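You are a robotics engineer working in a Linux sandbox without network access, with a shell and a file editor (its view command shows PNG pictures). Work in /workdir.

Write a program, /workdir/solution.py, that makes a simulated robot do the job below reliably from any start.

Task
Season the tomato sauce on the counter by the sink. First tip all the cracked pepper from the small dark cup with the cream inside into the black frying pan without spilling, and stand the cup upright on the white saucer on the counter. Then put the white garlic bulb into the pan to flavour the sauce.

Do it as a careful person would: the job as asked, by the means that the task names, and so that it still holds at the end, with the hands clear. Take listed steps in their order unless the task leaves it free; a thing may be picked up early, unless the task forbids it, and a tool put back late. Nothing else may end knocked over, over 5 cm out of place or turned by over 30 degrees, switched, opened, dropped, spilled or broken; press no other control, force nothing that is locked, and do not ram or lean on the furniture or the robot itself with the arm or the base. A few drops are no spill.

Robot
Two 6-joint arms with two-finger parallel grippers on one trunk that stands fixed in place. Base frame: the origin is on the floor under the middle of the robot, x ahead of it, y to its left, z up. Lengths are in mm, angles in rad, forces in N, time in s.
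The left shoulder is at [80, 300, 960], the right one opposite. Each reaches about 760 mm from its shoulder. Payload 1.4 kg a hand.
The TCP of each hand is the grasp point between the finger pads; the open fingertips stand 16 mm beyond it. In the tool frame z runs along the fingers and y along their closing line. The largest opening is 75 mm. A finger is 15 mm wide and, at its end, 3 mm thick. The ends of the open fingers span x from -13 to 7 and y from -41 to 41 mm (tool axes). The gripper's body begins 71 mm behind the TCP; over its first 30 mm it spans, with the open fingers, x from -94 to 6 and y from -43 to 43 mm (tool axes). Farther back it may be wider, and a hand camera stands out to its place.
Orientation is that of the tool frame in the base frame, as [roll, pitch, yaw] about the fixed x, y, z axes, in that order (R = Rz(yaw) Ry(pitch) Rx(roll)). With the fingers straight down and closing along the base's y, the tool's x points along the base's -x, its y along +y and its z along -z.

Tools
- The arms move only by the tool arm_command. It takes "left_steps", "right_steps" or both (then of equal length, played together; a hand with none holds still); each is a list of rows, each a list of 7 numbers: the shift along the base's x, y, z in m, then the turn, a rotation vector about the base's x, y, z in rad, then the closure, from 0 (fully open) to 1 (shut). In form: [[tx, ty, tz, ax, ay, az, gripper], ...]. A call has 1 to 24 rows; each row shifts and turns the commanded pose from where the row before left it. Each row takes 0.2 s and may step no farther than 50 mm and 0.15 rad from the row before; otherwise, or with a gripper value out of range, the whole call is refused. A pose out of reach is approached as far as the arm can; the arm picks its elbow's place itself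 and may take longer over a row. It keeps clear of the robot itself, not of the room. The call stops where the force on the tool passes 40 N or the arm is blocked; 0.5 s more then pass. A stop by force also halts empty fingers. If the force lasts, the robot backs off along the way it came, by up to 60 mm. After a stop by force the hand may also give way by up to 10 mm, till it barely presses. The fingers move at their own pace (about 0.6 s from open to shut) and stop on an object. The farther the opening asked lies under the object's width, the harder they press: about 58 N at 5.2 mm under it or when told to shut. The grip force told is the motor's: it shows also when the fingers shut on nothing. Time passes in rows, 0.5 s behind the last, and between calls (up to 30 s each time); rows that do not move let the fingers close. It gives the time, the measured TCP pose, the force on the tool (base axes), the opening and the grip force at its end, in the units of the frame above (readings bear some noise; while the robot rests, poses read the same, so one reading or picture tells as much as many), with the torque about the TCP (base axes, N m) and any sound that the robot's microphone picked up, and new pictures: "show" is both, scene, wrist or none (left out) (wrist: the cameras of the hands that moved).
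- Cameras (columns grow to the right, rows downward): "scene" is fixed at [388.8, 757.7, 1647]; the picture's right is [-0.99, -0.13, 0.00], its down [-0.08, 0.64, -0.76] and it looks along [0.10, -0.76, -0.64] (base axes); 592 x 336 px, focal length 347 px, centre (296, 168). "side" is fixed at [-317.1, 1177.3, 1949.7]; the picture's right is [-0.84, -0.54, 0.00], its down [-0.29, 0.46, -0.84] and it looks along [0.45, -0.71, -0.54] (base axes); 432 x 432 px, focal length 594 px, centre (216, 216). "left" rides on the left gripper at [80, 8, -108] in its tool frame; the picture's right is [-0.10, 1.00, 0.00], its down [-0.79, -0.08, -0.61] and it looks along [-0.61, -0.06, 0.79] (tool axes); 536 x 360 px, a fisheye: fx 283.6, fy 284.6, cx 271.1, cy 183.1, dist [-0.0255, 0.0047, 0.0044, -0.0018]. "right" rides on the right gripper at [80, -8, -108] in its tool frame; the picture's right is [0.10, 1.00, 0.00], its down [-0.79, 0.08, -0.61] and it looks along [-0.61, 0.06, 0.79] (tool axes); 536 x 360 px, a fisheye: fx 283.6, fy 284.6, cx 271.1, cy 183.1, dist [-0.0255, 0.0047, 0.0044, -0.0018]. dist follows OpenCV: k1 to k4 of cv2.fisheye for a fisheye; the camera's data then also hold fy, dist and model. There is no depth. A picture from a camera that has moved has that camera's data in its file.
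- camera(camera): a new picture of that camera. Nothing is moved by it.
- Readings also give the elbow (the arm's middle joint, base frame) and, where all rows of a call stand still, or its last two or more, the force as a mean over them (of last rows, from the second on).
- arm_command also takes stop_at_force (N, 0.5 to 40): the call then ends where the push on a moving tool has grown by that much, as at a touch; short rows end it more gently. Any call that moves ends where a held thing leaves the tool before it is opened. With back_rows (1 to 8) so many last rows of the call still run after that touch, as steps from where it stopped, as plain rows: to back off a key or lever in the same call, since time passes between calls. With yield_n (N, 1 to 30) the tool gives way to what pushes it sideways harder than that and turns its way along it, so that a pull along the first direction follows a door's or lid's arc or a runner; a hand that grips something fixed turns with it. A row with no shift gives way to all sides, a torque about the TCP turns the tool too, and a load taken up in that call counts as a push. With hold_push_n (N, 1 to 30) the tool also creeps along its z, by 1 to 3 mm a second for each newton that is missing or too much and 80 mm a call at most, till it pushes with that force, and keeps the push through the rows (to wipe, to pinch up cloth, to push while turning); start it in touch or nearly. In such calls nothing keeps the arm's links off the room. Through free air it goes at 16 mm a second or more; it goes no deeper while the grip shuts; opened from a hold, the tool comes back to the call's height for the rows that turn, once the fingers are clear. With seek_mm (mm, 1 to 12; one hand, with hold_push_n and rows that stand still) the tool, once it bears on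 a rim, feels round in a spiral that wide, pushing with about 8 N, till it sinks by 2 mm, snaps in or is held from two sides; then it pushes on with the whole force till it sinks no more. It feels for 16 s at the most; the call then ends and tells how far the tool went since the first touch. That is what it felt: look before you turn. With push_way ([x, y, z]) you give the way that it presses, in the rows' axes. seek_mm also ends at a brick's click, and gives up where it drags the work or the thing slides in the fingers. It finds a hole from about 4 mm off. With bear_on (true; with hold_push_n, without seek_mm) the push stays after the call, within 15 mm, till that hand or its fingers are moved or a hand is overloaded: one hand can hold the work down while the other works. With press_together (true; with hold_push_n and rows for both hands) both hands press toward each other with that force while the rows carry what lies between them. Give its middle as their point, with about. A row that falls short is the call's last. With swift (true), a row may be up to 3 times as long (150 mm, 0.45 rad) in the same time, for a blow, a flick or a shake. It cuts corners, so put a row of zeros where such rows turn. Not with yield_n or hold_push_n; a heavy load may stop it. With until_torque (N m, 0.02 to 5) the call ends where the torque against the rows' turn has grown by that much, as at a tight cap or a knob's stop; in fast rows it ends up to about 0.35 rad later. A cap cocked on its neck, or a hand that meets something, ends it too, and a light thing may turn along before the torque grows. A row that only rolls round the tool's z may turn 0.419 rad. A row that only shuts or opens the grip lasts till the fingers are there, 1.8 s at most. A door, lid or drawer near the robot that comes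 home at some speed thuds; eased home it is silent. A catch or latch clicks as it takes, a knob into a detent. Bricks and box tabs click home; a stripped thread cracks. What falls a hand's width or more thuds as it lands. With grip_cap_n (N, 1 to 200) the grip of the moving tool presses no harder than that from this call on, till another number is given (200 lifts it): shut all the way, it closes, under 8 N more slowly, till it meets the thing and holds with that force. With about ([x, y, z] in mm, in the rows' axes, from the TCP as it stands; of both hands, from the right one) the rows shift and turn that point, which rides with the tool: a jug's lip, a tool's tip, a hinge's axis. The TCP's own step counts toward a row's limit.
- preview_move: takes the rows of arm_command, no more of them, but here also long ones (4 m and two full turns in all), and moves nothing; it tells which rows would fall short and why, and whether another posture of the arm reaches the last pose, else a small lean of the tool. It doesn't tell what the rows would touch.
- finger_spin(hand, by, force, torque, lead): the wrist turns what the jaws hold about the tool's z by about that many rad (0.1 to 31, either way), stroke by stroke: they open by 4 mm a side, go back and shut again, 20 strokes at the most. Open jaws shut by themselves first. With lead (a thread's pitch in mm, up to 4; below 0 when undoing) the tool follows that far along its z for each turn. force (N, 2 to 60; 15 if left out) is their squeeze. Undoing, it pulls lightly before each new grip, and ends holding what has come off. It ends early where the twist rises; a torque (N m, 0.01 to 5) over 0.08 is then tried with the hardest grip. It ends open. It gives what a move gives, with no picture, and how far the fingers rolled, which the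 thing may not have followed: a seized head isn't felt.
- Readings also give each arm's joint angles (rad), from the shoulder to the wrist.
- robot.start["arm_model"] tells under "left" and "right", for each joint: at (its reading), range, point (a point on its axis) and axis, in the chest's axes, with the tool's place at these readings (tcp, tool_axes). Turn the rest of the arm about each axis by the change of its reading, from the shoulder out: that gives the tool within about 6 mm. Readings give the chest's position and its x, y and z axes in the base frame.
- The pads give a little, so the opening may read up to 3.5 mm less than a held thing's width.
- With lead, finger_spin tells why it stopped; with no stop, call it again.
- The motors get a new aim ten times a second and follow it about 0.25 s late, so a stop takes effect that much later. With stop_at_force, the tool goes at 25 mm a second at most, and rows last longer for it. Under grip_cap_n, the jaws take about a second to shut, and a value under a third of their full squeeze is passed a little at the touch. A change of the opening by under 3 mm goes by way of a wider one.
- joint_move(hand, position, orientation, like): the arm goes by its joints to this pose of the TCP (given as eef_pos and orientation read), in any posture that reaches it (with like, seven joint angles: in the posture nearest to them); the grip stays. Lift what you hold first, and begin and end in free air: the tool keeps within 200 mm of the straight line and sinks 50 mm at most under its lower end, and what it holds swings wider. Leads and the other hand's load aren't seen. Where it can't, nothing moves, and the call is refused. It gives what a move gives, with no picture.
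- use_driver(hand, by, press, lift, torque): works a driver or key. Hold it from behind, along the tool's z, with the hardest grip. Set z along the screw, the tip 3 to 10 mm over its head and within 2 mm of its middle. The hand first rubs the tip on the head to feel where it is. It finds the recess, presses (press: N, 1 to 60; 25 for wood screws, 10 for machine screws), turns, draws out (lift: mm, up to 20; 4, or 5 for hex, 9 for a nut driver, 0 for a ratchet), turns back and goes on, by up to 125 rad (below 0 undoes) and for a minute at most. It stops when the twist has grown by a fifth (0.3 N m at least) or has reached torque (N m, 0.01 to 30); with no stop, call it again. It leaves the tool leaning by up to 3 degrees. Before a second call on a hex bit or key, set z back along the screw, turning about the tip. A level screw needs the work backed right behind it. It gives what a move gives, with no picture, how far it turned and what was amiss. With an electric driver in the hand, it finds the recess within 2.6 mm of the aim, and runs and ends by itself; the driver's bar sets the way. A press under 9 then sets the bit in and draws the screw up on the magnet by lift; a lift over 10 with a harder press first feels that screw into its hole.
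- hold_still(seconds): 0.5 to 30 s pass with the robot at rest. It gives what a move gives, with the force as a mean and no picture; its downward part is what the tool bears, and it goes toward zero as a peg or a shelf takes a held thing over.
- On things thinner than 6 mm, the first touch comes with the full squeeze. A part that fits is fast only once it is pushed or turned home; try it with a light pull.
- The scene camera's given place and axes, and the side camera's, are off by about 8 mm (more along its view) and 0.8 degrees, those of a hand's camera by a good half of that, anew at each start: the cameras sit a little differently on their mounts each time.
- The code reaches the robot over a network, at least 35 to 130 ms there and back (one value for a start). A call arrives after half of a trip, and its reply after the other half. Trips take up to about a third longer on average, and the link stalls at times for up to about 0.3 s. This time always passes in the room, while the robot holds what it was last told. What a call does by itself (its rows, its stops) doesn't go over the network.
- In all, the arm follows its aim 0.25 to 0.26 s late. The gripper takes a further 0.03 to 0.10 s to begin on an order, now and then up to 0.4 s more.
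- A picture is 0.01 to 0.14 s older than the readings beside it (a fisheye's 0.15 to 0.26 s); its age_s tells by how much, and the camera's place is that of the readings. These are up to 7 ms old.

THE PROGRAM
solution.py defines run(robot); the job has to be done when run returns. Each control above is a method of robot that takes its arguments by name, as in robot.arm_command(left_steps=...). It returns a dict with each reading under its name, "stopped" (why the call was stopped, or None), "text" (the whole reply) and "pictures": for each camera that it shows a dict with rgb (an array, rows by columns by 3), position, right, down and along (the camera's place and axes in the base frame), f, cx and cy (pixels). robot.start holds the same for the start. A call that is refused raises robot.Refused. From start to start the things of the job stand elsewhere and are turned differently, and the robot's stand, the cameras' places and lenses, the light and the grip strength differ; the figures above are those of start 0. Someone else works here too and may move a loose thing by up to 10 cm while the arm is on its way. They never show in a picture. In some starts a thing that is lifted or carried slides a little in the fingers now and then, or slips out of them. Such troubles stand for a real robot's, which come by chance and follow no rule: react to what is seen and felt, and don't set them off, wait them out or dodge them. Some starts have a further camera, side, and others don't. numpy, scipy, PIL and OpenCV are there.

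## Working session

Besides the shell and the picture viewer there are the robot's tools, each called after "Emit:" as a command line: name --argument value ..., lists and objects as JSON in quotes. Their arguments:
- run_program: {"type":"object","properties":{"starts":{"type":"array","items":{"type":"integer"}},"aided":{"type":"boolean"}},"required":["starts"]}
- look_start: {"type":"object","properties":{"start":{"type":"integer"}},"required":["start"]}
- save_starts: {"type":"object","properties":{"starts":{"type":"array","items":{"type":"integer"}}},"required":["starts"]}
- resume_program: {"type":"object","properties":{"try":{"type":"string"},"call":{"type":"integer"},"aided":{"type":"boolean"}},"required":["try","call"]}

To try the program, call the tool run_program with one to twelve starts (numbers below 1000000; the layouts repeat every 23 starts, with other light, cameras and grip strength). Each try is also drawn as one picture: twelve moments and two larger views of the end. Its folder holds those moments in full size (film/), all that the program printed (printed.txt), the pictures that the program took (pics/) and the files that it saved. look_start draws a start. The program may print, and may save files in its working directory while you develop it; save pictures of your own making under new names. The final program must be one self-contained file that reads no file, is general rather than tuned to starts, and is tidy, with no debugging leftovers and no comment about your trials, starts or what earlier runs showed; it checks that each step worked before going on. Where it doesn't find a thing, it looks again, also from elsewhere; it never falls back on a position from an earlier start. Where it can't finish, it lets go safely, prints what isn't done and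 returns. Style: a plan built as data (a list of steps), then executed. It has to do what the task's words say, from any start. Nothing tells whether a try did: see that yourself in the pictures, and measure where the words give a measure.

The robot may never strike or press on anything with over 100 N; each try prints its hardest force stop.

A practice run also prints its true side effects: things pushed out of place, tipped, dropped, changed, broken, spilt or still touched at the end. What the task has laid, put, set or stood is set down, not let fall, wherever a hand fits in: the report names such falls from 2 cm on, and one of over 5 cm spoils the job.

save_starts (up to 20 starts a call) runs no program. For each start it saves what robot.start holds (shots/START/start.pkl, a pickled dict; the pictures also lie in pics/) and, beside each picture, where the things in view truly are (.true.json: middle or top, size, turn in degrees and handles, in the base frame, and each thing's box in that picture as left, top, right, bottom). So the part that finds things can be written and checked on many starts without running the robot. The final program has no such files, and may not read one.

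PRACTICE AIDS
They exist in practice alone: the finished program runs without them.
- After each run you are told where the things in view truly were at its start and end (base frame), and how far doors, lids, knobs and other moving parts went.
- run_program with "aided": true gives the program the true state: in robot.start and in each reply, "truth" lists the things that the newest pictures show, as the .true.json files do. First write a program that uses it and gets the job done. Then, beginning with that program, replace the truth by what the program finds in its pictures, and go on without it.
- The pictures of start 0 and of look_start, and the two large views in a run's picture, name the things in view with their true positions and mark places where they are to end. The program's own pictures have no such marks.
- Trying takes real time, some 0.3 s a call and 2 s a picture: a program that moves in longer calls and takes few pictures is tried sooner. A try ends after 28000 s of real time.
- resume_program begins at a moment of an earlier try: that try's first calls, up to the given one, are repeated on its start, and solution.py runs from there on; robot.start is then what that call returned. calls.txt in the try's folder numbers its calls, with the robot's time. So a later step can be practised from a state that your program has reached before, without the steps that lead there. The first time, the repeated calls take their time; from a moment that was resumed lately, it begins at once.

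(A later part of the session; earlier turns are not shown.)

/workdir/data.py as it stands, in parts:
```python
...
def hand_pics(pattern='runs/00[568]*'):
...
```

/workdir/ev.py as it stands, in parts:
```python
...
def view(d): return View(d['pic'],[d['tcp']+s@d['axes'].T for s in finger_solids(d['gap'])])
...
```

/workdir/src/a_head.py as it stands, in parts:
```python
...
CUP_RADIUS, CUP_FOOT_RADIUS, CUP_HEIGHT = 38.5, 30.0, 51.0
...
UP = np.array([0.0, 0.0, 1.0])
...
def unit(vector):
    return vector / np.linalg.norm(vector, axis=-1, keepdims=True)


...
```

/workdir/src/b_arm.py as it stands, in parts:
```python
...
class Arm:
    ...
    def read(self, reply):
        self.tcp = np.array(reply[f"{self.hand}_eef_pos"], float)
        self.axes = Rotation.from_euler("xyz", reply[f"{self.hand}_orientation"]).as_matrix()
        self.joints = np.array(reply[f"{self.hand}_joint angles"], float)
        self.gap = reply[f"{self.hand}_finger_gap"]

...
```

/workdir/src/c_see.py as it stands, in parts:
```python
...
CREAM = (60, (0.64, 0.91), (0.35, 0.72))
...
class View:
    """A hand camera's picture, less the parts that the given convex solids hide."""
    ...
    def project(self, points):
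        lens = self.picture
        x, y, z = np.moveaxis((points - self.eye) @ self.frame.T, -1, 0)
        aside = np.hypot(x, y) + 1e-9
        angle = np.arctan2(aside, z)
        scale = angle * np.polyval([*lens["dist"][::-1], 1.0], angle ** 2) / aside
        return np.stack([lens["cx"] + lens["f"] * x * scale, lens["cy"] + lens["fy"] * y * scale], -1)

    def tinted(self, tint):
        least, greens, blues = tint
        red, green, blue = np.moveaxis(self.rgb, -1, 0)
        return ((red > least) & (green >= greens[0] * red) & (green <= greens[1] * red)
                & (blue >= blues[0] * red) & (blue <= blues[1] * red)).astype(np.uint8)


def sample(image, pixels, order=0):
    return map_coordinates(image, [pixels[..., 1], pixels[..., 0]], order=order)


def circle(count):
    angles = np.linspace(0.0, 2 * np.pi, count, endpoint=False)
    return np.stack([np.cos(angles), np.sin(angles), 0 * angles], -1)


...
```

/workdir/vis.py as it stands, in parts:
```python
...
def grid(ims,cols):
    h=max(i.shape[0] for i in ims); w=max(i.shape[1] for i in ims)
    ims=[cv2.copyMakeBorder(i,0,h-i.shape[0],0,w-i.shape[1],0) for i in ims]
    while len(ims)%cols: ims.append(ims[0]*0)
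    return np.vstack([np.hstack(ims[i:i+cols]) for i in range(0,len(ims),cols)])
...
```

```bash
cd /workdir && cat vis.py pick.py fake.py show.py; python -c "
from data import *
for d in hand_pics('runs/006_start4'): print(d['id'],d['kind'],d['gap'],d['tcp'].round())
"
```

```text
import numpy as np, cv2, pickle
def project(p,X):
    X=np.atleast_2d(X)-p['position']
    x,y,z=X@p['right'],X@p['down'],X@p['along']
    if 'dist' in p:
        r=np.hypot(x,y)+1e-9; t=np.arctan2(r,z); k=p['dist']
        s=t*(1+k[0]*t**2+k[1]*t**4+k[2]*t**6+k[3]*t**8)/r
        return np.c_[p['cx']+p['f']*x*s,p['cy']+p['fy']*y*s]
    return np.c_[p['cx']+p['f']*x/z,p['cy']+p['f']*y/z]
def circ(c,r,n=48):
    a=np.linspace(0,2*np.pi,n,endpoint=False); return np.array(c)+r*np.c_[np.cos(a),np.sin(a),0*a]
def overlay(p,T,sc=1.5,g=0.7):
    im=cv2.resize(p['rgb'][...,::-1],None,fx=sc,fy=sc,interpolation=cv2.INTER_CUBIC)
    im=(255*(im/255.)**g).astype(np.uint8)
    P=[]
    if 'pepper cup' in T: c=T['pepper cup']['centre']; P.append(circ([c[0],c[1],c[2]+25],38.5))
    if 'saucer' in T: c=T['saucer']['centre']; P.append(circ([c[0],c[1],894],88))
    if 'garlic bulb' in T: c=T['garlic bulb']['centre']; P.append(circ([c[0],c[1],c[2]-6],28,16))
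    if 'frying pan' in T: c=T['frying pan']['centre']; P.append(circ([c[0]-100,c[1]+70,885],110))
    for X in P:
        for u in project(p,X):
            if abs(u).max()<2000: cv2.circle(im,tuple(((u+.5)*sc-.5).round().astype(int)),1,(0,255,0),-1)
    return im
def grid(ims,cols):
    h=max(i.shape[0] for i in ims); w=max(i.shape[1] for i in ims)
    ims=[cv2.copyMakeBorder(i,0,h-i.shape[0],0,w-i.shape[1],0) for i in ims]
    while len(ims)%cols: ims.append(ims[0]*0)
    return np.vstack([np.hstack(ims[i:i+cols]) for i in range(0,len(ims),cols)])
if __name__=='__main__':
    import sys
    log=pickle.load(open(sys.argv[1]+'/log.pkl','rb')); cams=sys.argv[2].split(','); sc=float(sys.argv[3]); cols=int(sys.argv[4])
    lo,hi=eval(sys.argv[5]) if len(sys.argv)>5 else (1,999)
    T={}; ims=[]
    for i,r in enumerate(log):
        T.update({t['name']:t for t in r.get('truth',[])})
        for c,p in r['pictures'].items():
            if c in cams and lo<=i<=hi:
                im=overlay(p,T if len(sys.argv)<7 else {},sc); cv2.putText(im,f'{i} {c}',(5,20),0,0.6,(0,255,255),2); ims.append(im)
    cv2.imwrite('v/a.png',grid(ims,cols))
def rays(p,uv):
    uv=np.atleast_2d(uv).astype(float); x=(uv[:,0]-p['cx'])/p['f']; y=(uv[:,1]-p['cy'])/p.get('fy',p['f'])
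    if 'dist' in p:
        r=np.hypot(x,y)+1e-9; t=r.copy(); k=p['dist']
        for i in range(8): t=r/(1+k[0]*t**2+k[1]*t**4+k[2]*t**6+k[3]*t**8)
        x,y,z=x/r*np.sin(t),y/r*np.sin(t),np.cos(t)
    else: z=np.ones_like(x)
    d=np.outer(x,p['right'])+np.outer(y,p['down'])+np.outer(z,p['along']); return d/np.linalg.norm(d,axis=1)[:,None]
import sys,pickle,cv2,numpy as np
from vis import grid
# pick.py scale cols run:idx[:x0,y0,x1,y1] ...
sc=float(sys.argv[1]); cols=int(sys.argv[2]); L={}; ims=[]
for a in sys.argv[3:]:
    f=a.split(':'); 
    if f[0] not in L: L[f[0]]=pickle.load(open(f'runs/{f[0]}/log.pkl','rb'))
    for i in f[1].split(','):
      for c,p in L[f[0]][int(i)]['pictures'].items():
        im=p['rgb'][...,::-1]
        if len(f)>2: x0,y0,x1,y1=eval(f[2]); im=im[y0:y1,x0:x1]
        im=cv2.resize(im,None,fx=sc,fy=sc,interpolation=cv2.INTER_CUBIC); cv2.putText(im,f'{f[0]} {i} {c}',(5,16),0,0.5,(0,255,255),1); ims.append(im)
cv2.imwrite('v/a.png',grid(ims,cols))
# kinematic stand-in, to catch coding errors before a real try
import pickle,json,glob,sys,time,numpy as np
import solution as S
class Fake:
    class Refused(Exception): pass
    def __init__(s,n):
        s.start=pickle.load(open(f'shots/{n}/start.pkl','rb')); s.start['truth']=[t for f in glob.glob(f'shots/{n}/pics/*.true.json') for t in json.load(open(f))['things']]
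        s.now=dict(s.start); s.arms={h:S.Arm(s,h) for h in('left','right')}; s.rows=0
    def camera(s,camera): return s.now
    def arm_command(s,**k):
        (key,rows),=k.items(); h=key[:-6]; a=s.arms[h]; s.now=dict(s.now)
        for r in rows:
            a.aim=a.aim+np.array(r[:3])*1000; a.aim_axes=S.turn(r[3:6])@a.aim_axes; s.rows+=1
            q,_,_=a.nearest(a.aim,a.aim_axes,a.joints)
            if np.abs(q-a.joints).max()>0.3: print('jump',h,(q-a.joints).round(2))
            a.joints=q
        p=a.aim.copy()
        if r[6]==1 and s.now[h+'_finger_gap'] in(5,55): p[2]=max(p[2],922 if h=='left' else 898)
        s.now.update({h+'_eef_pos':p,h+'_orientation':S.Rotation.from_matrix(a.aim_axes).as_euler('xyz'),h+'_joint angles':a.joints,h+'_finger_gap':max(75*(1-r[6]),5 if h=='left' else 55)})
        return s.now
br=S.best_reach
def spy(arm,options,gap,places,**k):
    o=br(arm,options,gap,places,**k); z=o.axes[:,2]
    print('  ',o.tcp.round(),'sw %.0f lean %.0f clr %.0f cost %.0f'%(np.degrees(np.arctan2(z[1],z[0])-arm.heading_to(o.tcp)),np.degrees(np.arccos(-z[2])),S.clearance(o.tcp,o.axes,gap,places),o.cost),end=''); return o
S.best_reach=spy
for n in eval(sys.argv[1]):
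    f=Fake(n); t=time.time(); print(n,end=''); S.run(f); print('',f.rows,round(time.time()-t,1))
import pickle,sys,numpy as np
from scipy.spatial.transform import Rotation as Rot
np.set_printoptions(precision=1,suppress=True,linewidth=200)
log=pickle.load(open(sys.argv[1]+'/log.pkl','rb')); lo,hi=eval(sys.argv[2]); base=set(log[0])|{'args','step','taken'}
for i,r in enumerate(log):
    if not lo<=i<=hi or i==0: continue
    k=list(r['args'])[0]; T={t['name']:t for t in r.get('truth',[])}
    if k=='camera': print(i,r['step'],'camera',r['args'][k]); continue
    h=k[:-6]; rows=np.array(r['args'][k]); t=T.get('pepper cup' if h=='left' else 'garlic bulb',{})
    ex={k:r[k] for k in r if k not in base and 'allow' not in k and 'mean' not in k}
    print(i,r['step'],h[0],len(rows),rows[:,:3].sum(0)*1000,r[h+'_eef_pos'],'F',r[h+'_ft_force'],'gap',r[h+'_finger_gap'],np.array(t.get('centre',[]),int),t.get('tilt'),ex or '')
006_start4:5 surveyl0 75.0 [ 339.  252. 1087.]
006_start4:6 surveyr0 75.0 [ 339. -221. 1087.]
006_start4:9 pick_cupl0 44.0 [703. 261. 988.]
006_start4:14 pick_cupl1 44.0 [736. 252. 903.]
006_start4:18 pick_cupl2 12.1 [ 692.  254. 1023.]
006_start4:19 pourr0 75.0 [ 340. -220. 1087.]
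006_start4:21 pourl0 12.1 [ 613.   30. 1001.]
006_start4:22 pourr1 75.0 [ 340. -220. 1088.]
006_start4:25 pourl1 11.8 [ 590.  -53. 1054.]
006_start4:29 stand_cupl0 11.8 [ 409.  251. 1034.]
006_start4:31 stand_cupl1 11.8 [474. 322. 955.]
006_start4:40 stand_cupl2 35.6 [456. 322. 992.]
006_start4:42 stand_cupl3 35.6 [ 482.  294. 1002.]
006_start4:44 stand_cupl4 35.6 [ 343.  252. 1090.]
006_start4:46 pick_garlicr0 75.0 [ 340. -220. 1089.]
006_start4:48 pick_garlicr1 75.0 [ 568. -262.  965.]
006_start4:53 pick_garlicr2 75.0 [ 592. -261.  896.]
006_start4:57 pick_garlicr3 53.0 [ 565. -263.  993.]
006_start4:59 add_garlicr0 53.0 [534. -86. 990.]
006_start4:60 add_garlicl0 35.6 [ 341.  252. 1089.]
006_start4:73 add_garlicr1 75.0 [ 331. -225. 1066.]
006_start4:75 pick_garlicr4 75.0 [ 330. -225. 1066.]
006_start4:77 pick_garlicr5 75.0 [529. -99. 955.]
006_start4:82 pick_garlicr6 75.0 [561. -82. 899.]
006_start4:85 pick_garlicr7 53.3 [539. -89. 976.]
006_start4:87 add_garlicr2 53.3 [524. -93. 958.]
006_start4:88 add_garlicl1 35.6 [ 341.  252. 1089.]
006_start4:94 add_garlicr3 75.0 [524. -92. 950.]
006_start4:97 add_garlicr4 75.0 [ 330. -224. 1068.]
```

```bash
cd /workdir && python - <<'E'
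from data import *
import cv2
from vis import grid
ims=[]
for d in hand_pics('runs/006_start2'):
    im=d['pic']['rgb'][...,::-1].copy(); cv2.putText(im,d['kind'],(5,16),0,0.6,(0,255,255),2); ims.append(cv2.resize(im,None,fx=.7,fy=.7))
print(len(ims))
cv2.imwrite('v/a.png',grid(ims[:25],5))
E
```

```text
43
```

View /workdir/v/a.png

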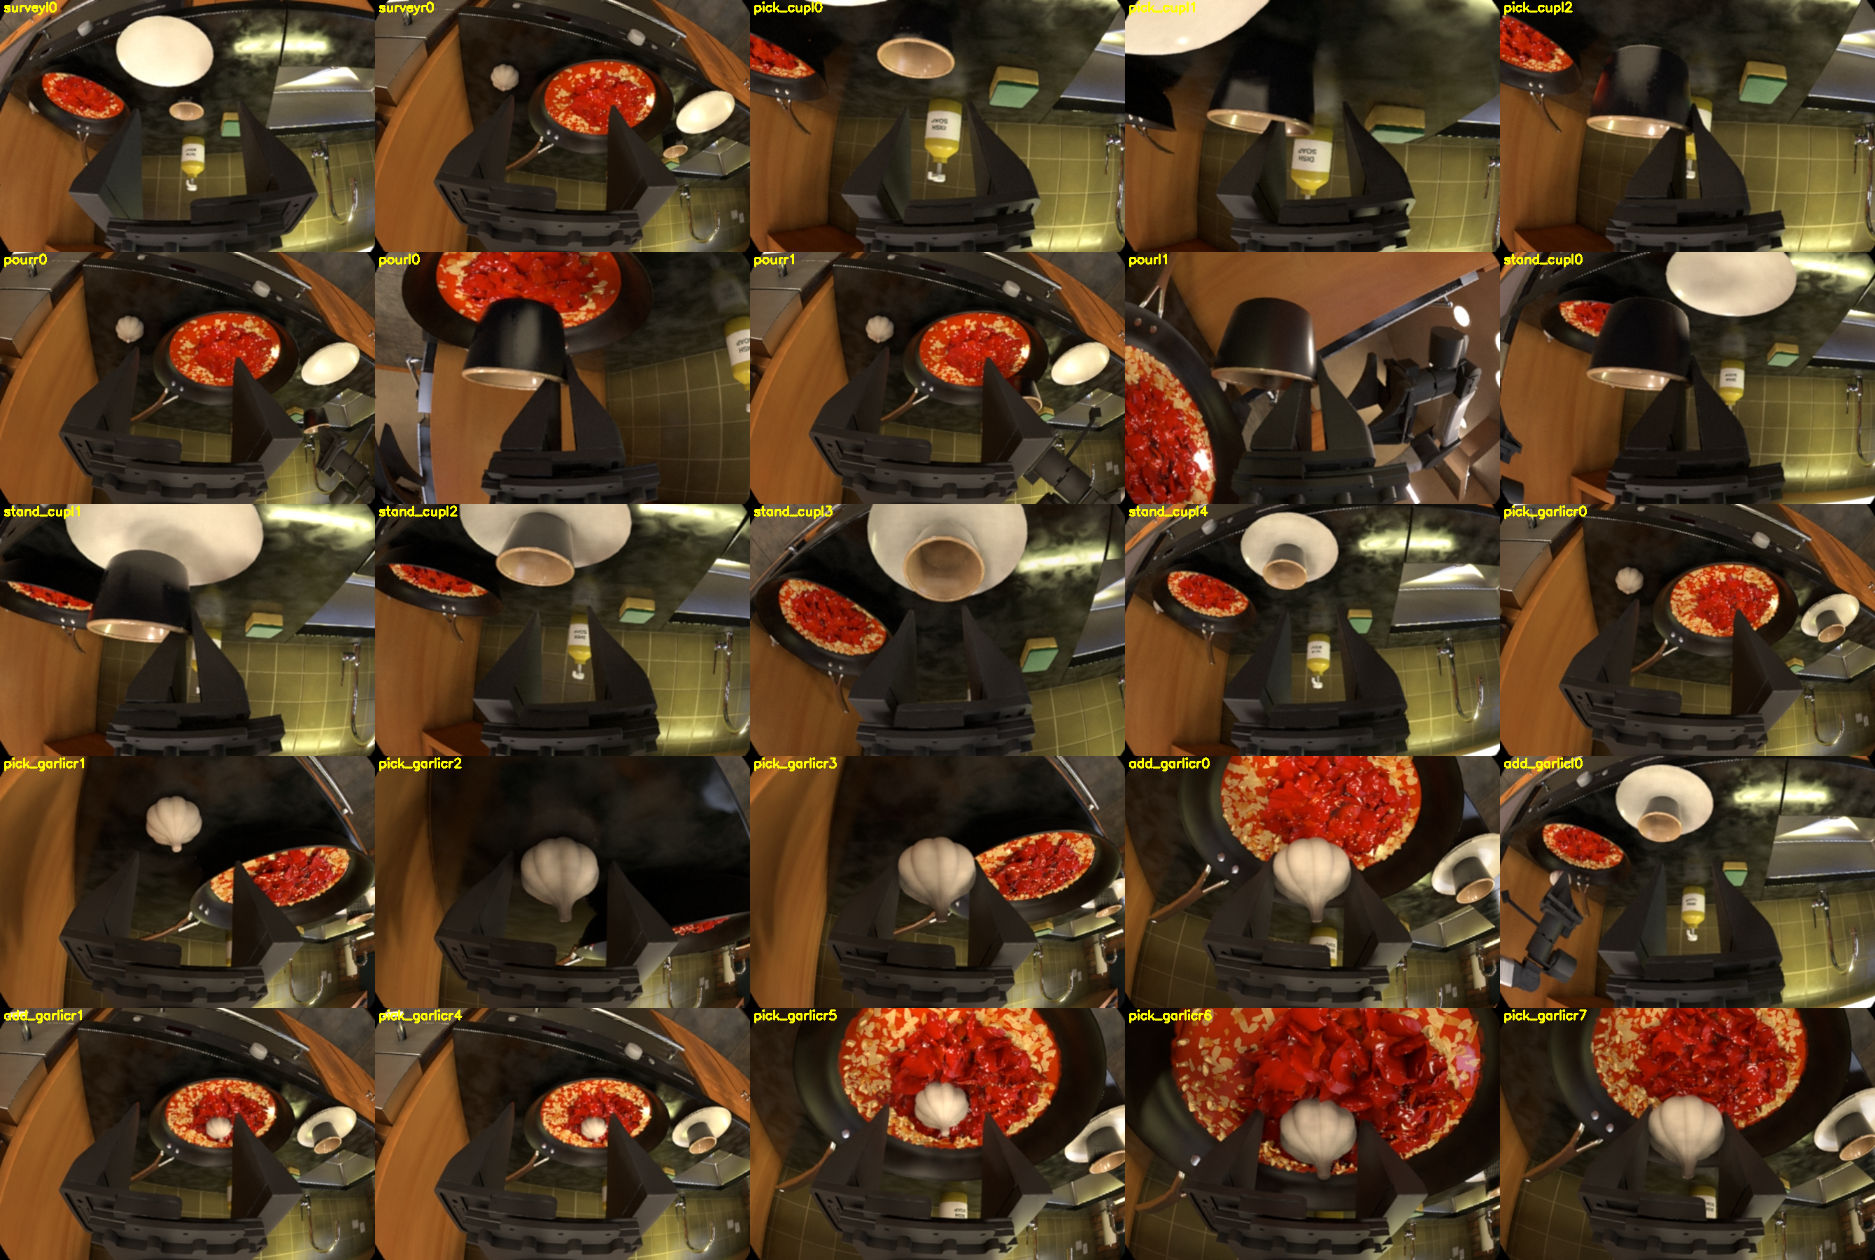

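```bash
cd /workdir && python - <<'E'
from data import *
import cv2
from vis import grid
ims=[]
for d in hand_pics('runs/008*'):
    if d['kind'] in('stand_cupl0','pick_cupl2') and d['id'].split(':')[0][9:] in ('0','4','5','46','7','8','3','6'):
        im=d['pic']['rgb'][20:260,90:370,::-1].copy(); im=(255*(im/255.)**0.7).astype(np.uint8); im=cv2.resize(im,None,fx=1.4,fy=1.4)
        cv2.putText(im,d['id'][4:]+' t%s l%.2f'%(d['T']['pepper cup']['tilt'],np.arccos(-d['axes'][2,2])),(5,16),0,0.6,(0,255,255),2); ims.append(im)
print(len(ims))
cv2.imwrite('v/a.png',grid(ims[:16],4))
print(d['T']['pepper cup'])
print(sorted({d['kind'] for d in hand_pics('runs/008_start0')}))
E
```

```text
8
{'name': 'pepper cup', 'centre': [424.0, 172.0, 909.0], 'size': [78.0, 76.0, 51.0], 'yaw': 141.0, 'tilt': 0, 'foot_top_z': [883.0, 934.0]}
['pick_cupl0', 'pourl0', 'pourl1', 'stand_cupl0', 'stand_cupl1', 'stand_cupl2', 'surveyl0', 'surveyr0']
```

View /workdir/v/a.png

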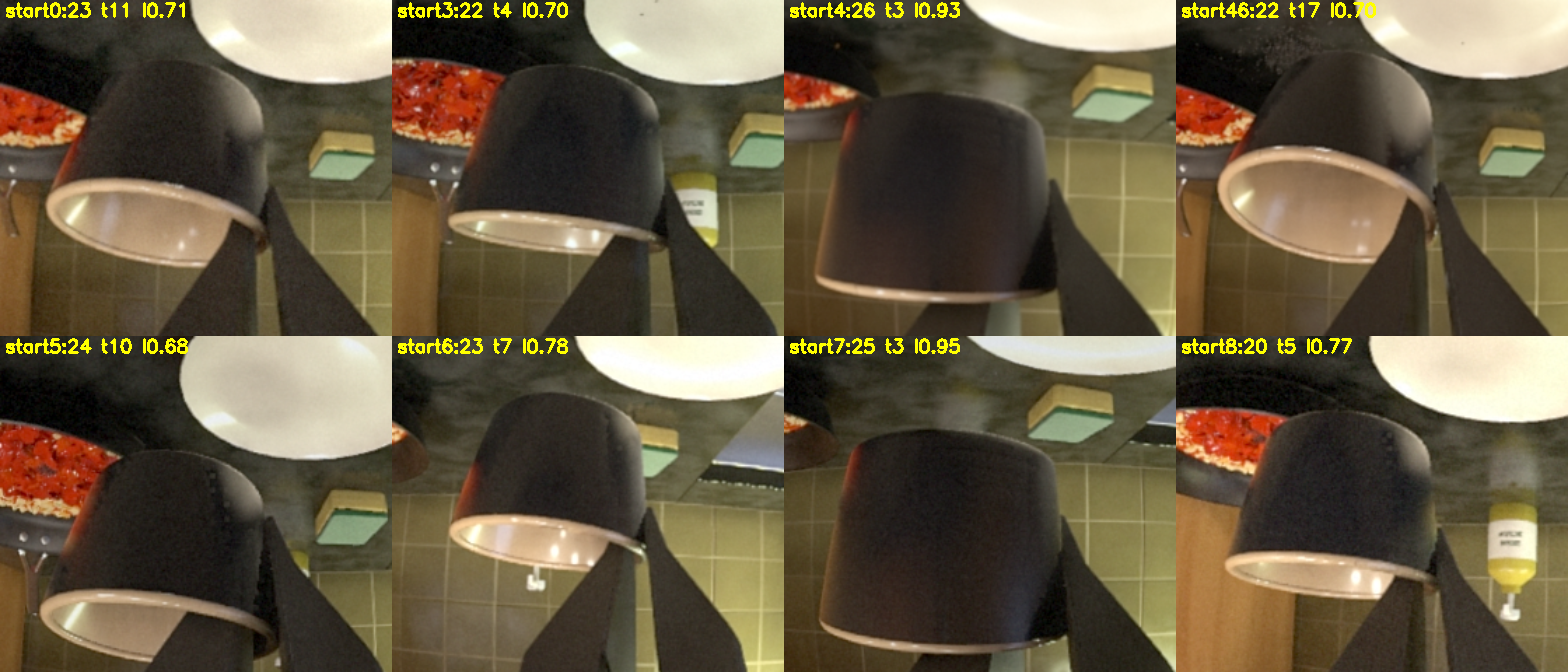

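```bash
cd /workdir && cat > t7.py <<'E'
import sys,time,numpy as np,cv2
exec(open('src/a_head.py').read()+open('src/c_see.py').read())
from data import *
from vis import grid
np.set_printoptions(precision=1,suppress=True,linewidth=200)
Hold = namedtuple("Hold", "rim axis")
def find_hold(view, tcp, axes, hold):
    """The pose of the pinched cup, from the line between its dark wall and its cream lip; None if unseen."""
    red = view.rgb[..., 0]
    cream = cv2.GaussianBlur(view.tinted(CREAM).astype(np.float32), (0, 0), 1.0)
    angles = np.linspace(-0.7, 1.35, 24)[:, None]
    def posed(change):
        return hold.rim + change[..., :3], Rotation.from_rotvec(np.insert(change[..., 3:], 2, 0.0, axis=-1) ).apply(hold.axis)
    def points(changes):
        rim, axis = posed(changes)
        rim, axis = (tcp + rim @ axes.T)[:, None], (axis @ axes.T)[:, None]
        aside = unit(np.cross(axis, view.eye - rim))
        front = np.cross(aside, axis)
        ring = np.cos(angles) * front + np.sin(angles) * aside
        return view.project(rim + (CUP_RADIUS-1.0) * ring - 1.0 * axis), view.project(rim + (CUP_RADIUS-0.5) * ring - 4.5 * axis), view.project(rim + (CUP_RADIUS + 2.5) * ring[:, -1:] + np.linspace(-4, 2, 4)[:, None] * axis)
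    def score(changes):
        lip, wall, beyond = points(changes)
        step = np.clip(np.log((sample(red, lip, 1) + 10) / (sample(red, wall, 1) + 10)), 0.0, 1.2)
        return (step * (0.5+0.5*sample(cream, lip, 1))).mean(1) - 0.3 * sample(cream, beyond, 1).max(1)
    spread = np.array([10.0, 3.0, 10.0, 0.1, 0.2])
    noise = np.random.default_rng(0).normal(size=(4000, 5))
    changes = noise * spread
    for _ in range(5):
        s = score(changes) - 0.01 * ((changes / spread) ** 2).sum(1)
        best = changes[np.argsort(-s)[:40]]
        changes = best.mean(0) + 1.3*noise[:1000] @ np.linalg.cholesky(np.cov(best.T)).T
    return Hold(*posed(best[0])), score(best[:1])[0], best[0], points(best[:1])
ims=[]; R=[]
for d in hand_pics('runs/00[68]*'):
    if d['kind'] in('stand_cupl0','pick_cupl2','pourl0','stand_cupl1') and d['gap']<20:
        v=View(d['pic'],[]); hold=Hold(d['axes'].T@(13*UP)+[0,-34,0],d['axes'].T@UP)
        t=time.time(); h,s,ch,P=find_hold(v,d['tcp'],d['axes'],hold); t=time.time()-t
        ax=d['axes']@h.axis; c=d['tcp']+d['axes']@h.rim-25.5*ax
        print(d['id'][4:],d['kind'],'s%.2f'%s,h.rim,(100*h.axis).round(),'tilt %.0f/%d'%(np.degrees(np.arccos(ax[2])),d['T']['pepper cup']['tilt']),(c-d['T']['pepper cup']['centre']).round())
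        if d['kind']=='stand_cupl0':
            im=d['pic']['rgb'][...,::-1].copy(); im=(255*(im/255.)**0.7).astype(np.uint8); im=cv2.resize(im,None,fx=1.4,fy=1.4)
            for Q,col in zip(P,[(0,0,255),(0,255,0),(255,255,0)]):
                for u in Q[0]: cv2.circle(im,tuple((u*1.4).round().astype(int)),1,col,-1)
            ims.append(im[150:370,120:500])
print(t)
cv2.imwrite('v/a.png',grid(ims[:16],4))
E
python t7.py
```

```text
start1:16 pick_cupl2 s1.19 [  6.9 -37.5  -2.8] [-73. -14. -67.] tilt 9/6 [-12.   1. -21.]
start1:19 pourl0 s1.12 [  6.9 -37.   -3.8] [-74. -12. -67.] tilt 11/12 [-10.  10.  -6.]
start1:27 stand_cupl0 s1.09 [  5.2 -36.9  -2.8] [-66. -16. -73.] tilt 5/5 [-4.  1. -9.]
start1:29 stand_cupl1 s1.15 [  5.8 -36.   -5.3] [-65. -16. -74.] tilt 5/6 [-6. -2. -7.]
start10:14 pick_cupl2 s1.15 [  0.4 -35.4  -2.1] [-75.  -7. -66.] tilt 9/6 [-3.  2. -7.]
start10:17 pourl0 s1.18 [  1.6 -34.5  -3.8] [-75.  -6. -65.] tilt 8/7 [ 2. 17. -4.]
start10:25 stand_cupl0 s1.16 [  0.3 -35.   -2.4] [-75.  -8. -66.] tilt 7/4 [ 4. 16. -8.]
start10:27 stand_cupl1 s1.18 [  0.1 -36.   -1.6] [-75.  -6. -66.] tilt 7/4 [-1.  8. -7.]
start2:16 pick_cupl2 s1.19 [ -3.3 -36.6   2.8] [-66. -15. -74.] tilt 5/4 [ 5.  1. -8.]
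start2:19 pourl0 s1.13 [ -1.7 -34.8   1.7] [-67. -14. -73.] tilt 10/4 [ 7. -0. -6.]
start2:27 stand_cupl0 s1.17 [ -2.9 -35.8   3.7] [-67. -14. -73.] tilt 5/3 [ 8.  5. -9.]
start2:29 stand_cupl1 s1.01 [ -1.9 -34.6  -1.5] [-63. -12. -77.] tilt 3/3 [ 3.  4. -7.]
start4:18 pick_cupl2 s1.03 [-10.1 -36.6 -16.8] [-76. -10. -65.] tilt 5/5 [-2. -4.  3.]
start4:21 pourl0 s1.04 [ -9.6 -35.3 -17.4] [-75. -10. -65.] tilt 6/5 [-4. -3.  4.]
start4:29 stand_cupl0 s1.05 [-12.6 -36.8 -17.7] [-68. -11. -72.] tilt 10/4 [ 2. -4.  7.]
start4:31 stand_cupl1 s0.91 [-10.2 -37.2 -12.3] [-80. -12. -59.] tilt 3/3 [ 1. -3.  1.]
start0:16 pourl0 s1.13 [  0.7 -34.   -3.8] [-57. -15. -81.] tilt 11/13 [ 1. 11. -0.]
start0:23 stand_cupl0 s1.11 [  4.2 -34.2  -1.5] [-66. -13. -74.] tilt 3/11 [-10.   5.  -8.]
start0:25 stand_cupl1 s1.19 [  2.5 -35.   -1.6] [-60. -16. -78.] tilt 4/10 [-8.  3. -6.]
start1:15 pourl0 s1.18 [  7.4 -36.   -6.3] [-71. -12. -69.] tilt 9/12 [-3.  8.  6.]
start1:22 stand_cupl0 s1.09 [  7.7 -35.2  -7.7] [-70. -14. -70.] tilt 5/5 [-10.   2.  -8.]
start1:24 stand_cupl1 s1.16 [  3.8 -38.5  -2.4] [-67. -15. -73.] tilt 5/6 [-3. -4. -8.]
start10:13 pourl0 s1.18 [  2.3 -34.7  -2.9] [-75.  -7. -66.] tilt 8/6 [ 1. 16. -6.]
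start10:20 stand_cupl0 s1.17 [  0.8 -35.   -1.7] [-73.  -8. -68.] tilt 5/3 [ 3. 15. -8.]
start10:22 stand_cupl1 s1.17 [  1.2 -35.7  -1.8] [-73.  -6. -68.] tilt 6/2 [-1.  9. -7.]
start2:15 pourl0 s1.14 [ -1.1 -34.1   0.2] [-68. -14. -72.] tilt 10/4 [ 7.  1. -4.]
start2:22 stand_cupl0 s1.16 [ -3.8 -35.8   1.6] [-66. -14. -74.] tilt 4/3 [ 8.  4. -8.]
start2:24 stand_cupl1 s1.05 [ -1.2 -35.   -0.1] [-70. -12. -70.] tilt 7/3 [ 2.  3. -9.]
start23:15 pourl0 s1.11 [ -2.9 -35.5   4.4] [-73. -14. -67.] tilt 11/9 [ 3.  2. -7.]
start23:22 stand_cupl0 s1.16 [ -1.5 -34.6  -1.3] [-64. -16. -75.] tilt 4/3 [ 3.  5. -7.]
start23:24 stand_cupl1 s1.19 [ -2.9 -36.8   3.3] [-69. -14. -71.] tilt 6/3 [ 4. -1. -9.]
start3:15 pourl0 s1.19 [ -5.1 -33.8   2.2] [-72. -14. -68.] tilt 10/10 [ 5.  3. -6.]
start3:22 stand_cupl0 s1.00 [ -1.4 -34.   -2.1] [-71. -14. -69.] tilt 7/4 [-1.  4. -8.]
start3:24 stand_cupl1 s1.12 [ -6.4 -35.6   4.6] [-70. -15. -70.] tilt 7/4 [ 7. -0. -9.]
start4:17 pourl0 s1.06 [ -9.8 -34.5 -18.2] [-76.  -9. -65.] tilt 5/4 [-3. -2.  6.]
start4:26 stand_cupl0 s1.06 [-12.2 -35.6 -19.3] [-66. -12. -74.] tilt 11/3 [ 2. -2.  8.]
start4:28 stand_cupl1 s0.95 [-10.4 -37.1 -12.8] [-80. -13. -59.] tilt 3/2 [ 1. -3.  2.]
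start46:15 pourl0 s1.10 [  4.7 -36.   -6.5] [-71. -12. -69.] tilt 9/9 [-10.   6.  -4.]
start46:22 stand_cupl0 s1.02 [  6.4 -36.7  -0.1] [-51.  -8. -86.] tilt 9/17 [-10.   0.  -5.]
start46:24 stand_cupl1 s1.09 [  7.4 -35.4   1.3] [-55. -15. -82.] tilt 7/16 [-12.   2.  -7.]
start5:17 pourl0 s1.17 [-14.3 -33.9 -21.2] [-66.  -9. -74.] tilt 6/6 [-1. -6.  7.]
start5:24 stand_cupl0 s1.15 [-13.3 -36.9 -15.4] [-57. -13. -81.] tilt 5/10 [ 2. -4.  3.]
start5:26 stand_cupl1 s1.17 [-10.6 -36.2 -16.8] [-61.  -7. -79.] tilt 1/9 [-2. -3.  1.]
start6:15 pourl0 s1.15 [  1.3 -34.1   6.9] [-65. -17. -74.] tilt 10/11 [  2.   3. -10.]
start6:23 stand_cupl0 s0.87 [ -2.4 -34.5  15.5] [-70. -21. -68.] tilt 7/7 [  8.   3. -15.]
start6:25 stand_cupl1 s0.99 [ -0.2 -36.1   9. ] [-65. -16. -74.] tilt 5/6 [  4.  -2. -11.]
start7:17 pourl0 s0.99 [-10.8 -33.5 -21.5] [-76. -12. -64.] tilt 8/7 [-3.  2.  8.]
start7:25 stand_cupl0 s1.02 [-18.  -39.2 -15.9] [-73. -13. -67.] tilt 7/3 [ 8. -6.  9.]
start7:27 stand_cupl1 s0.98 [-16.9 -38.2 -17.1] [-72. -13. -68.] tilt 7/2 [ 7. -4. 10.]
start8:13 pourl0 s1.15 [ -6.4 -34.4  -5.9] [-72.  -9. -69.] tilt 6/4 [3. 2. 2.]
start8:20 stand_cupl0 s1.16 [ -4.  -34.6  -1.7] [-70. -14. -70.] tilt 3/5 [ 1.  6. -2.]
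start8:22 stand_cupl1 s1.15 [ -5.3 -34.6  -4.1] [-62. -14. -78.] tilt 6/5 [ 2.  4. -0.]
0.04738640785217285
```

View /workdir/v/a.png

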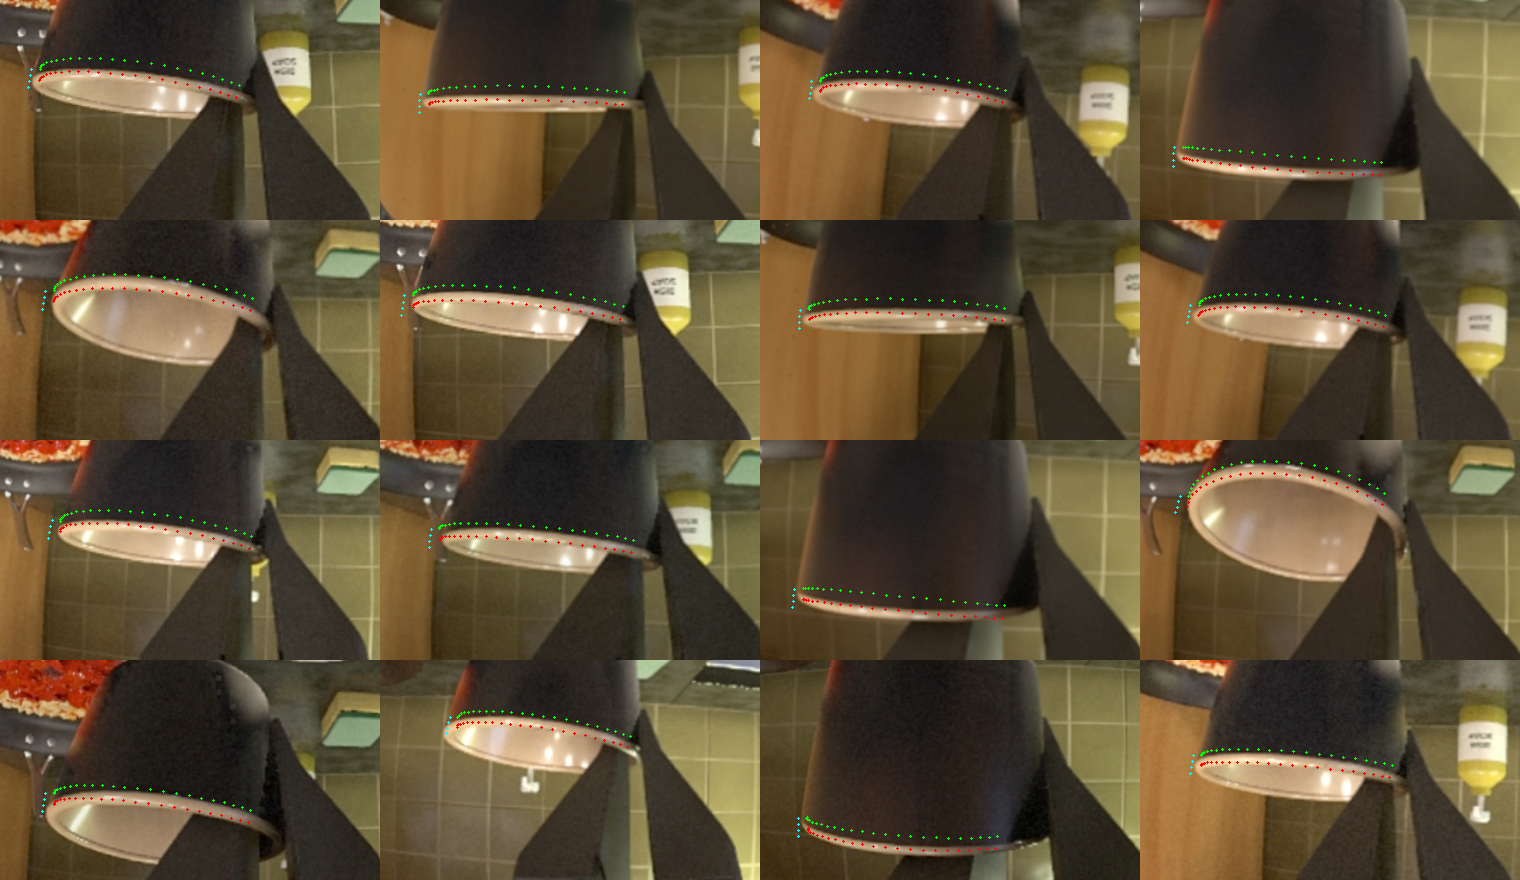

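```bash
cd /workdir && python - <<'E'
src=open('t7.py').read().split('ims=[]; R=[]')[0]
import itertools
from data import *
D=[d for d in hand_pics('runs/00[68]*') if d['kind'] in('stand_cupl0','pick_cupl2','pourl0','stand_cupl1') and d['gap']<20]
for a,b,lo,cap,n in [(1.0,4.5,-0.7,1.2,5),(1.7,3.3,-0.7,1.5,5),(1.7,3.3,-0.95,1.5,5),(2,3,-0.95,1.5,7),(1.5,3.5,-0.95,2.5,7),(1.7,3.3,-0.95,2.5,7),(1.7,3.3,-1.1,2.5,7)]:
    s=src.replace('(CUP_RADIUS-1.0) * ring - 1.0 * axis',f'(CUP_RADIUS-0.5) * ring - {a} * axis').replace('4.5 * axis',f'{b} * axis').replace('linspace(-0.7,',f'linspace({lo},').replace('0.0, 1.2)',f'0.0, {cap})').replace('range(5)',f'range({n})')
    exec(s); R={}; E=[]; S=[]
    for d in D:
        v=View(d['pic'],[]); hold=Hold(d['axes'].T@(13*UP)+[0,-34,0],d['axes'].T@UP)
        h,sc,ch,P=find_hold(v,d['tcp'],d['axes'],hold); ax=d['axes']@h.axis; S.append(sc)
        E.append(np.degrees(np.arccos(ax[2]))-d['T']['pepper cup']['tilt'])
        if 'stand' in d['kind']: R.setdefault(d['id'].split(':')[0],[]).append(np.r_[h.rim,57*h.axis])
    df=np.array([v[0]-v[1] for v in R.values() if len(v)>1])
    print(a,b,lo,cap,n,'tilt err',np.mean(E).round(1),np.std(E).round(1),np.abs(E).max().round(),'rep',df.std(0),'score',np.min(S).round(2),np.mean(S).round(2), 'mean',np.mean([v[0] for v in R.values()],0))
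E
python show.py runs/008_start3 23,34; python show.py runs/008_start6 24,36
```

```text
1.0 4.5 -0.7 1.2 5 tilt err 0.6 3.7 11.0 rep [2.  1.5 4.  3.2 1.7 3.3] score 0.86 1.1 mean [ -3.4 -36.1  -3.7 -38.4  -7.5 -41.1]
1.7 3.3 -0.7 1.5 5 tilt err 1.2 2.9 7.0 rep [1.6 1.3 3.6 2.  1.4 1.6] score 0.77 1.15 mean [ -2.8 -35.8  -4.8 -37.8  -7.1 -41.5]
1.7 3.3 -0.95 1.5 5 tilt err 1.1 3.1 9.0 rep [2.2 2.7 5.1 2.2 0.9 1.5] score 0.76 1.1 mean [ -3.1 -36.4  -3.7 -38.   -6.9 -41.3]
2 3 -0.95 1.5 7 tilt err 0.9 2.8 9.0 rep [ 6.2  2.  10.2  3.5  1.2  3.9] score 0.07 0.8 mean [ -3.5 -35.2  -9.  -38.1  -6.6 -41. ]
1.5 3.5 -0.95 2.5 7 tilt err 1.0 3.2 10.0 rep [2.7 2.7 4.1 1.8 1.1 1.4] score 0.89 1.28 mean [ -3.5 -36.9  -3.  -38.   -6.7 -41.4]
1.7 3.3 -0.95 2.5 7 tilt err 0.9 3.0 9.0 rep [2.1 2.7 4.3 1.7 1.  1.3] score 0.76 1.15 mean [ -2.8 -36.   -4.3 -37.8  -6.8 -41.6]
1.7 3.3 -1.1 2.5 7 tilt err 0.9 3.1 8.0 rep [2.  2.1 4.7 1.9 1.1 1.5] score 0.72 1.11 mean [ -3.7 -37.2  -2.6 -38.   -6.8 -41.4]
23 stand_cup l 6 [ 84.1  57.7 -70.9] [460.2, 257.7, 964.2] F [-2.2, -0.2, -1.5] gap 7.0 [456 224 951] 4 
24 stand_cup camera left
25 stand_cup l 2 [  0.  -0. -27.] [464.0, 257.1, 940.9] F [0.5, 0.4, 0.8] gap 7.0 [460 224 928] 4 
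26 stand_cup l 1 [ 2.  -0.4 -5. ] [466.4, 256.8, 935.7] F [-0.4, 0.0, 1.2] gap 7.0 [463 223 923] 4 
27 stand_cup l 1 [ 0.8 -0.3 -5. ] [466.0, 256.9, 929.5] F [-0.4, 0.2, 1.5] gap 7.0 [462 223 917] 4 
28 stand_cup l 1 [ 1.  -0.3 -5. ] [468.7, 256.4, 925.8] F [0.4, 0.3, 1.6] gap 7.0 [465 223 913] 4 
29 stand_cup l 1 [-0.4 -0.1 -5. ] [469.4, 256.5, 923.4] F [-0.3, 0.4, 0.6] gap 7.0 [466 223 911] 4 
30 stand_cup l 1 [-0.7 -0.1 -5. ] [472.0, 255.9, 922.8] F [3.6, -0.4, 4.0] gap 7.0 [469 222 911] 4 
31 stand_cup l 1 [-2.   0.2 -5. ] [474.6, 254.2, 922.5] F [2.0, 0.5, 3.2] gap 7.0 [472 220 911] 4 
32 stand_cup l 5 [0. 0. 0.] [472.4, 254.4, 919.5] F [-0.4, -0.4, 1.5] gap 35.9 [472 221 909] 0 
33 stand_cup l 7 [-25.6   4.6  87.4] [443.2, 259.4, 992.6] F [-0.2, -1.0, -4.0] gap 35.9 [472 221 909] 0 
34 stand_cup l 7 [ -7.5 -30.3   5.5] [433.6, 228.8, 1004.9] F [-4.6, 1.2, -1.9] gap 35.9 [472 221 909] 0 
24 stand_cup l 6 [ 62.5  81.1 -71.7] [446.6, 374.9, 963.9] F [-0.5, 0.0, -0.8] gap 5.7 [457 345 946] 6 
25 stand_cup camera left
26 stand_cup l 2 [  0.   0. -27.] [448.2, 375.8, 939.3] F [0.9, 0.0, 1.1] gap 5.7 [459 346 922] 7 
27 stand_cup l 1 [ 2.6  0.9 -5. ] [450.3, 376.4, 934.4] F [-0.4, -1.0, 1.4] gap 5.7 [461 346 917] 7 
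28 stand_cup l 1 [ 1.5  0.6 -5. ] [452.2, 377.7, 929.0] F [-0.7, -0.5, 0.9] gap 5.7 [463 347 912] 7 
29 stand_cup l 1 [ 0.6 -0.  -5. ] [456.4, 378.4, 928.8] F [-0.3, -0.6, 3.4] gap 5.7 [467 348 912] 7 
30 stand_cup l 1 [-1.5 -0.4 -5. ] [459.0, 378.0, 928.6] F [1.2, -0.3, 2.3] gap 5.7 [471 347 913] 9 
31 stand_cup l 5 [0. 0. 0.] [458.9, 377.9, 928.5] F [0.9, -0.2, 3.0] gap 35.6 [471 348 909] 0 
32 stand_cup l 7 [-27.4  -4.1  87.2] [429.6, 373.5, 1003.6] F [0.4, -0.5, -3.2] gap 35.6 [471 348 909] 0 
33 stand_cup l 8 [  2.1 -33.3  -3.5] [429.1, 340.3, 1007.0] F [-3.5, 0.5, -2.2] gap 35.6 [471 348 909] 0 
34 stand_cup camera left
```

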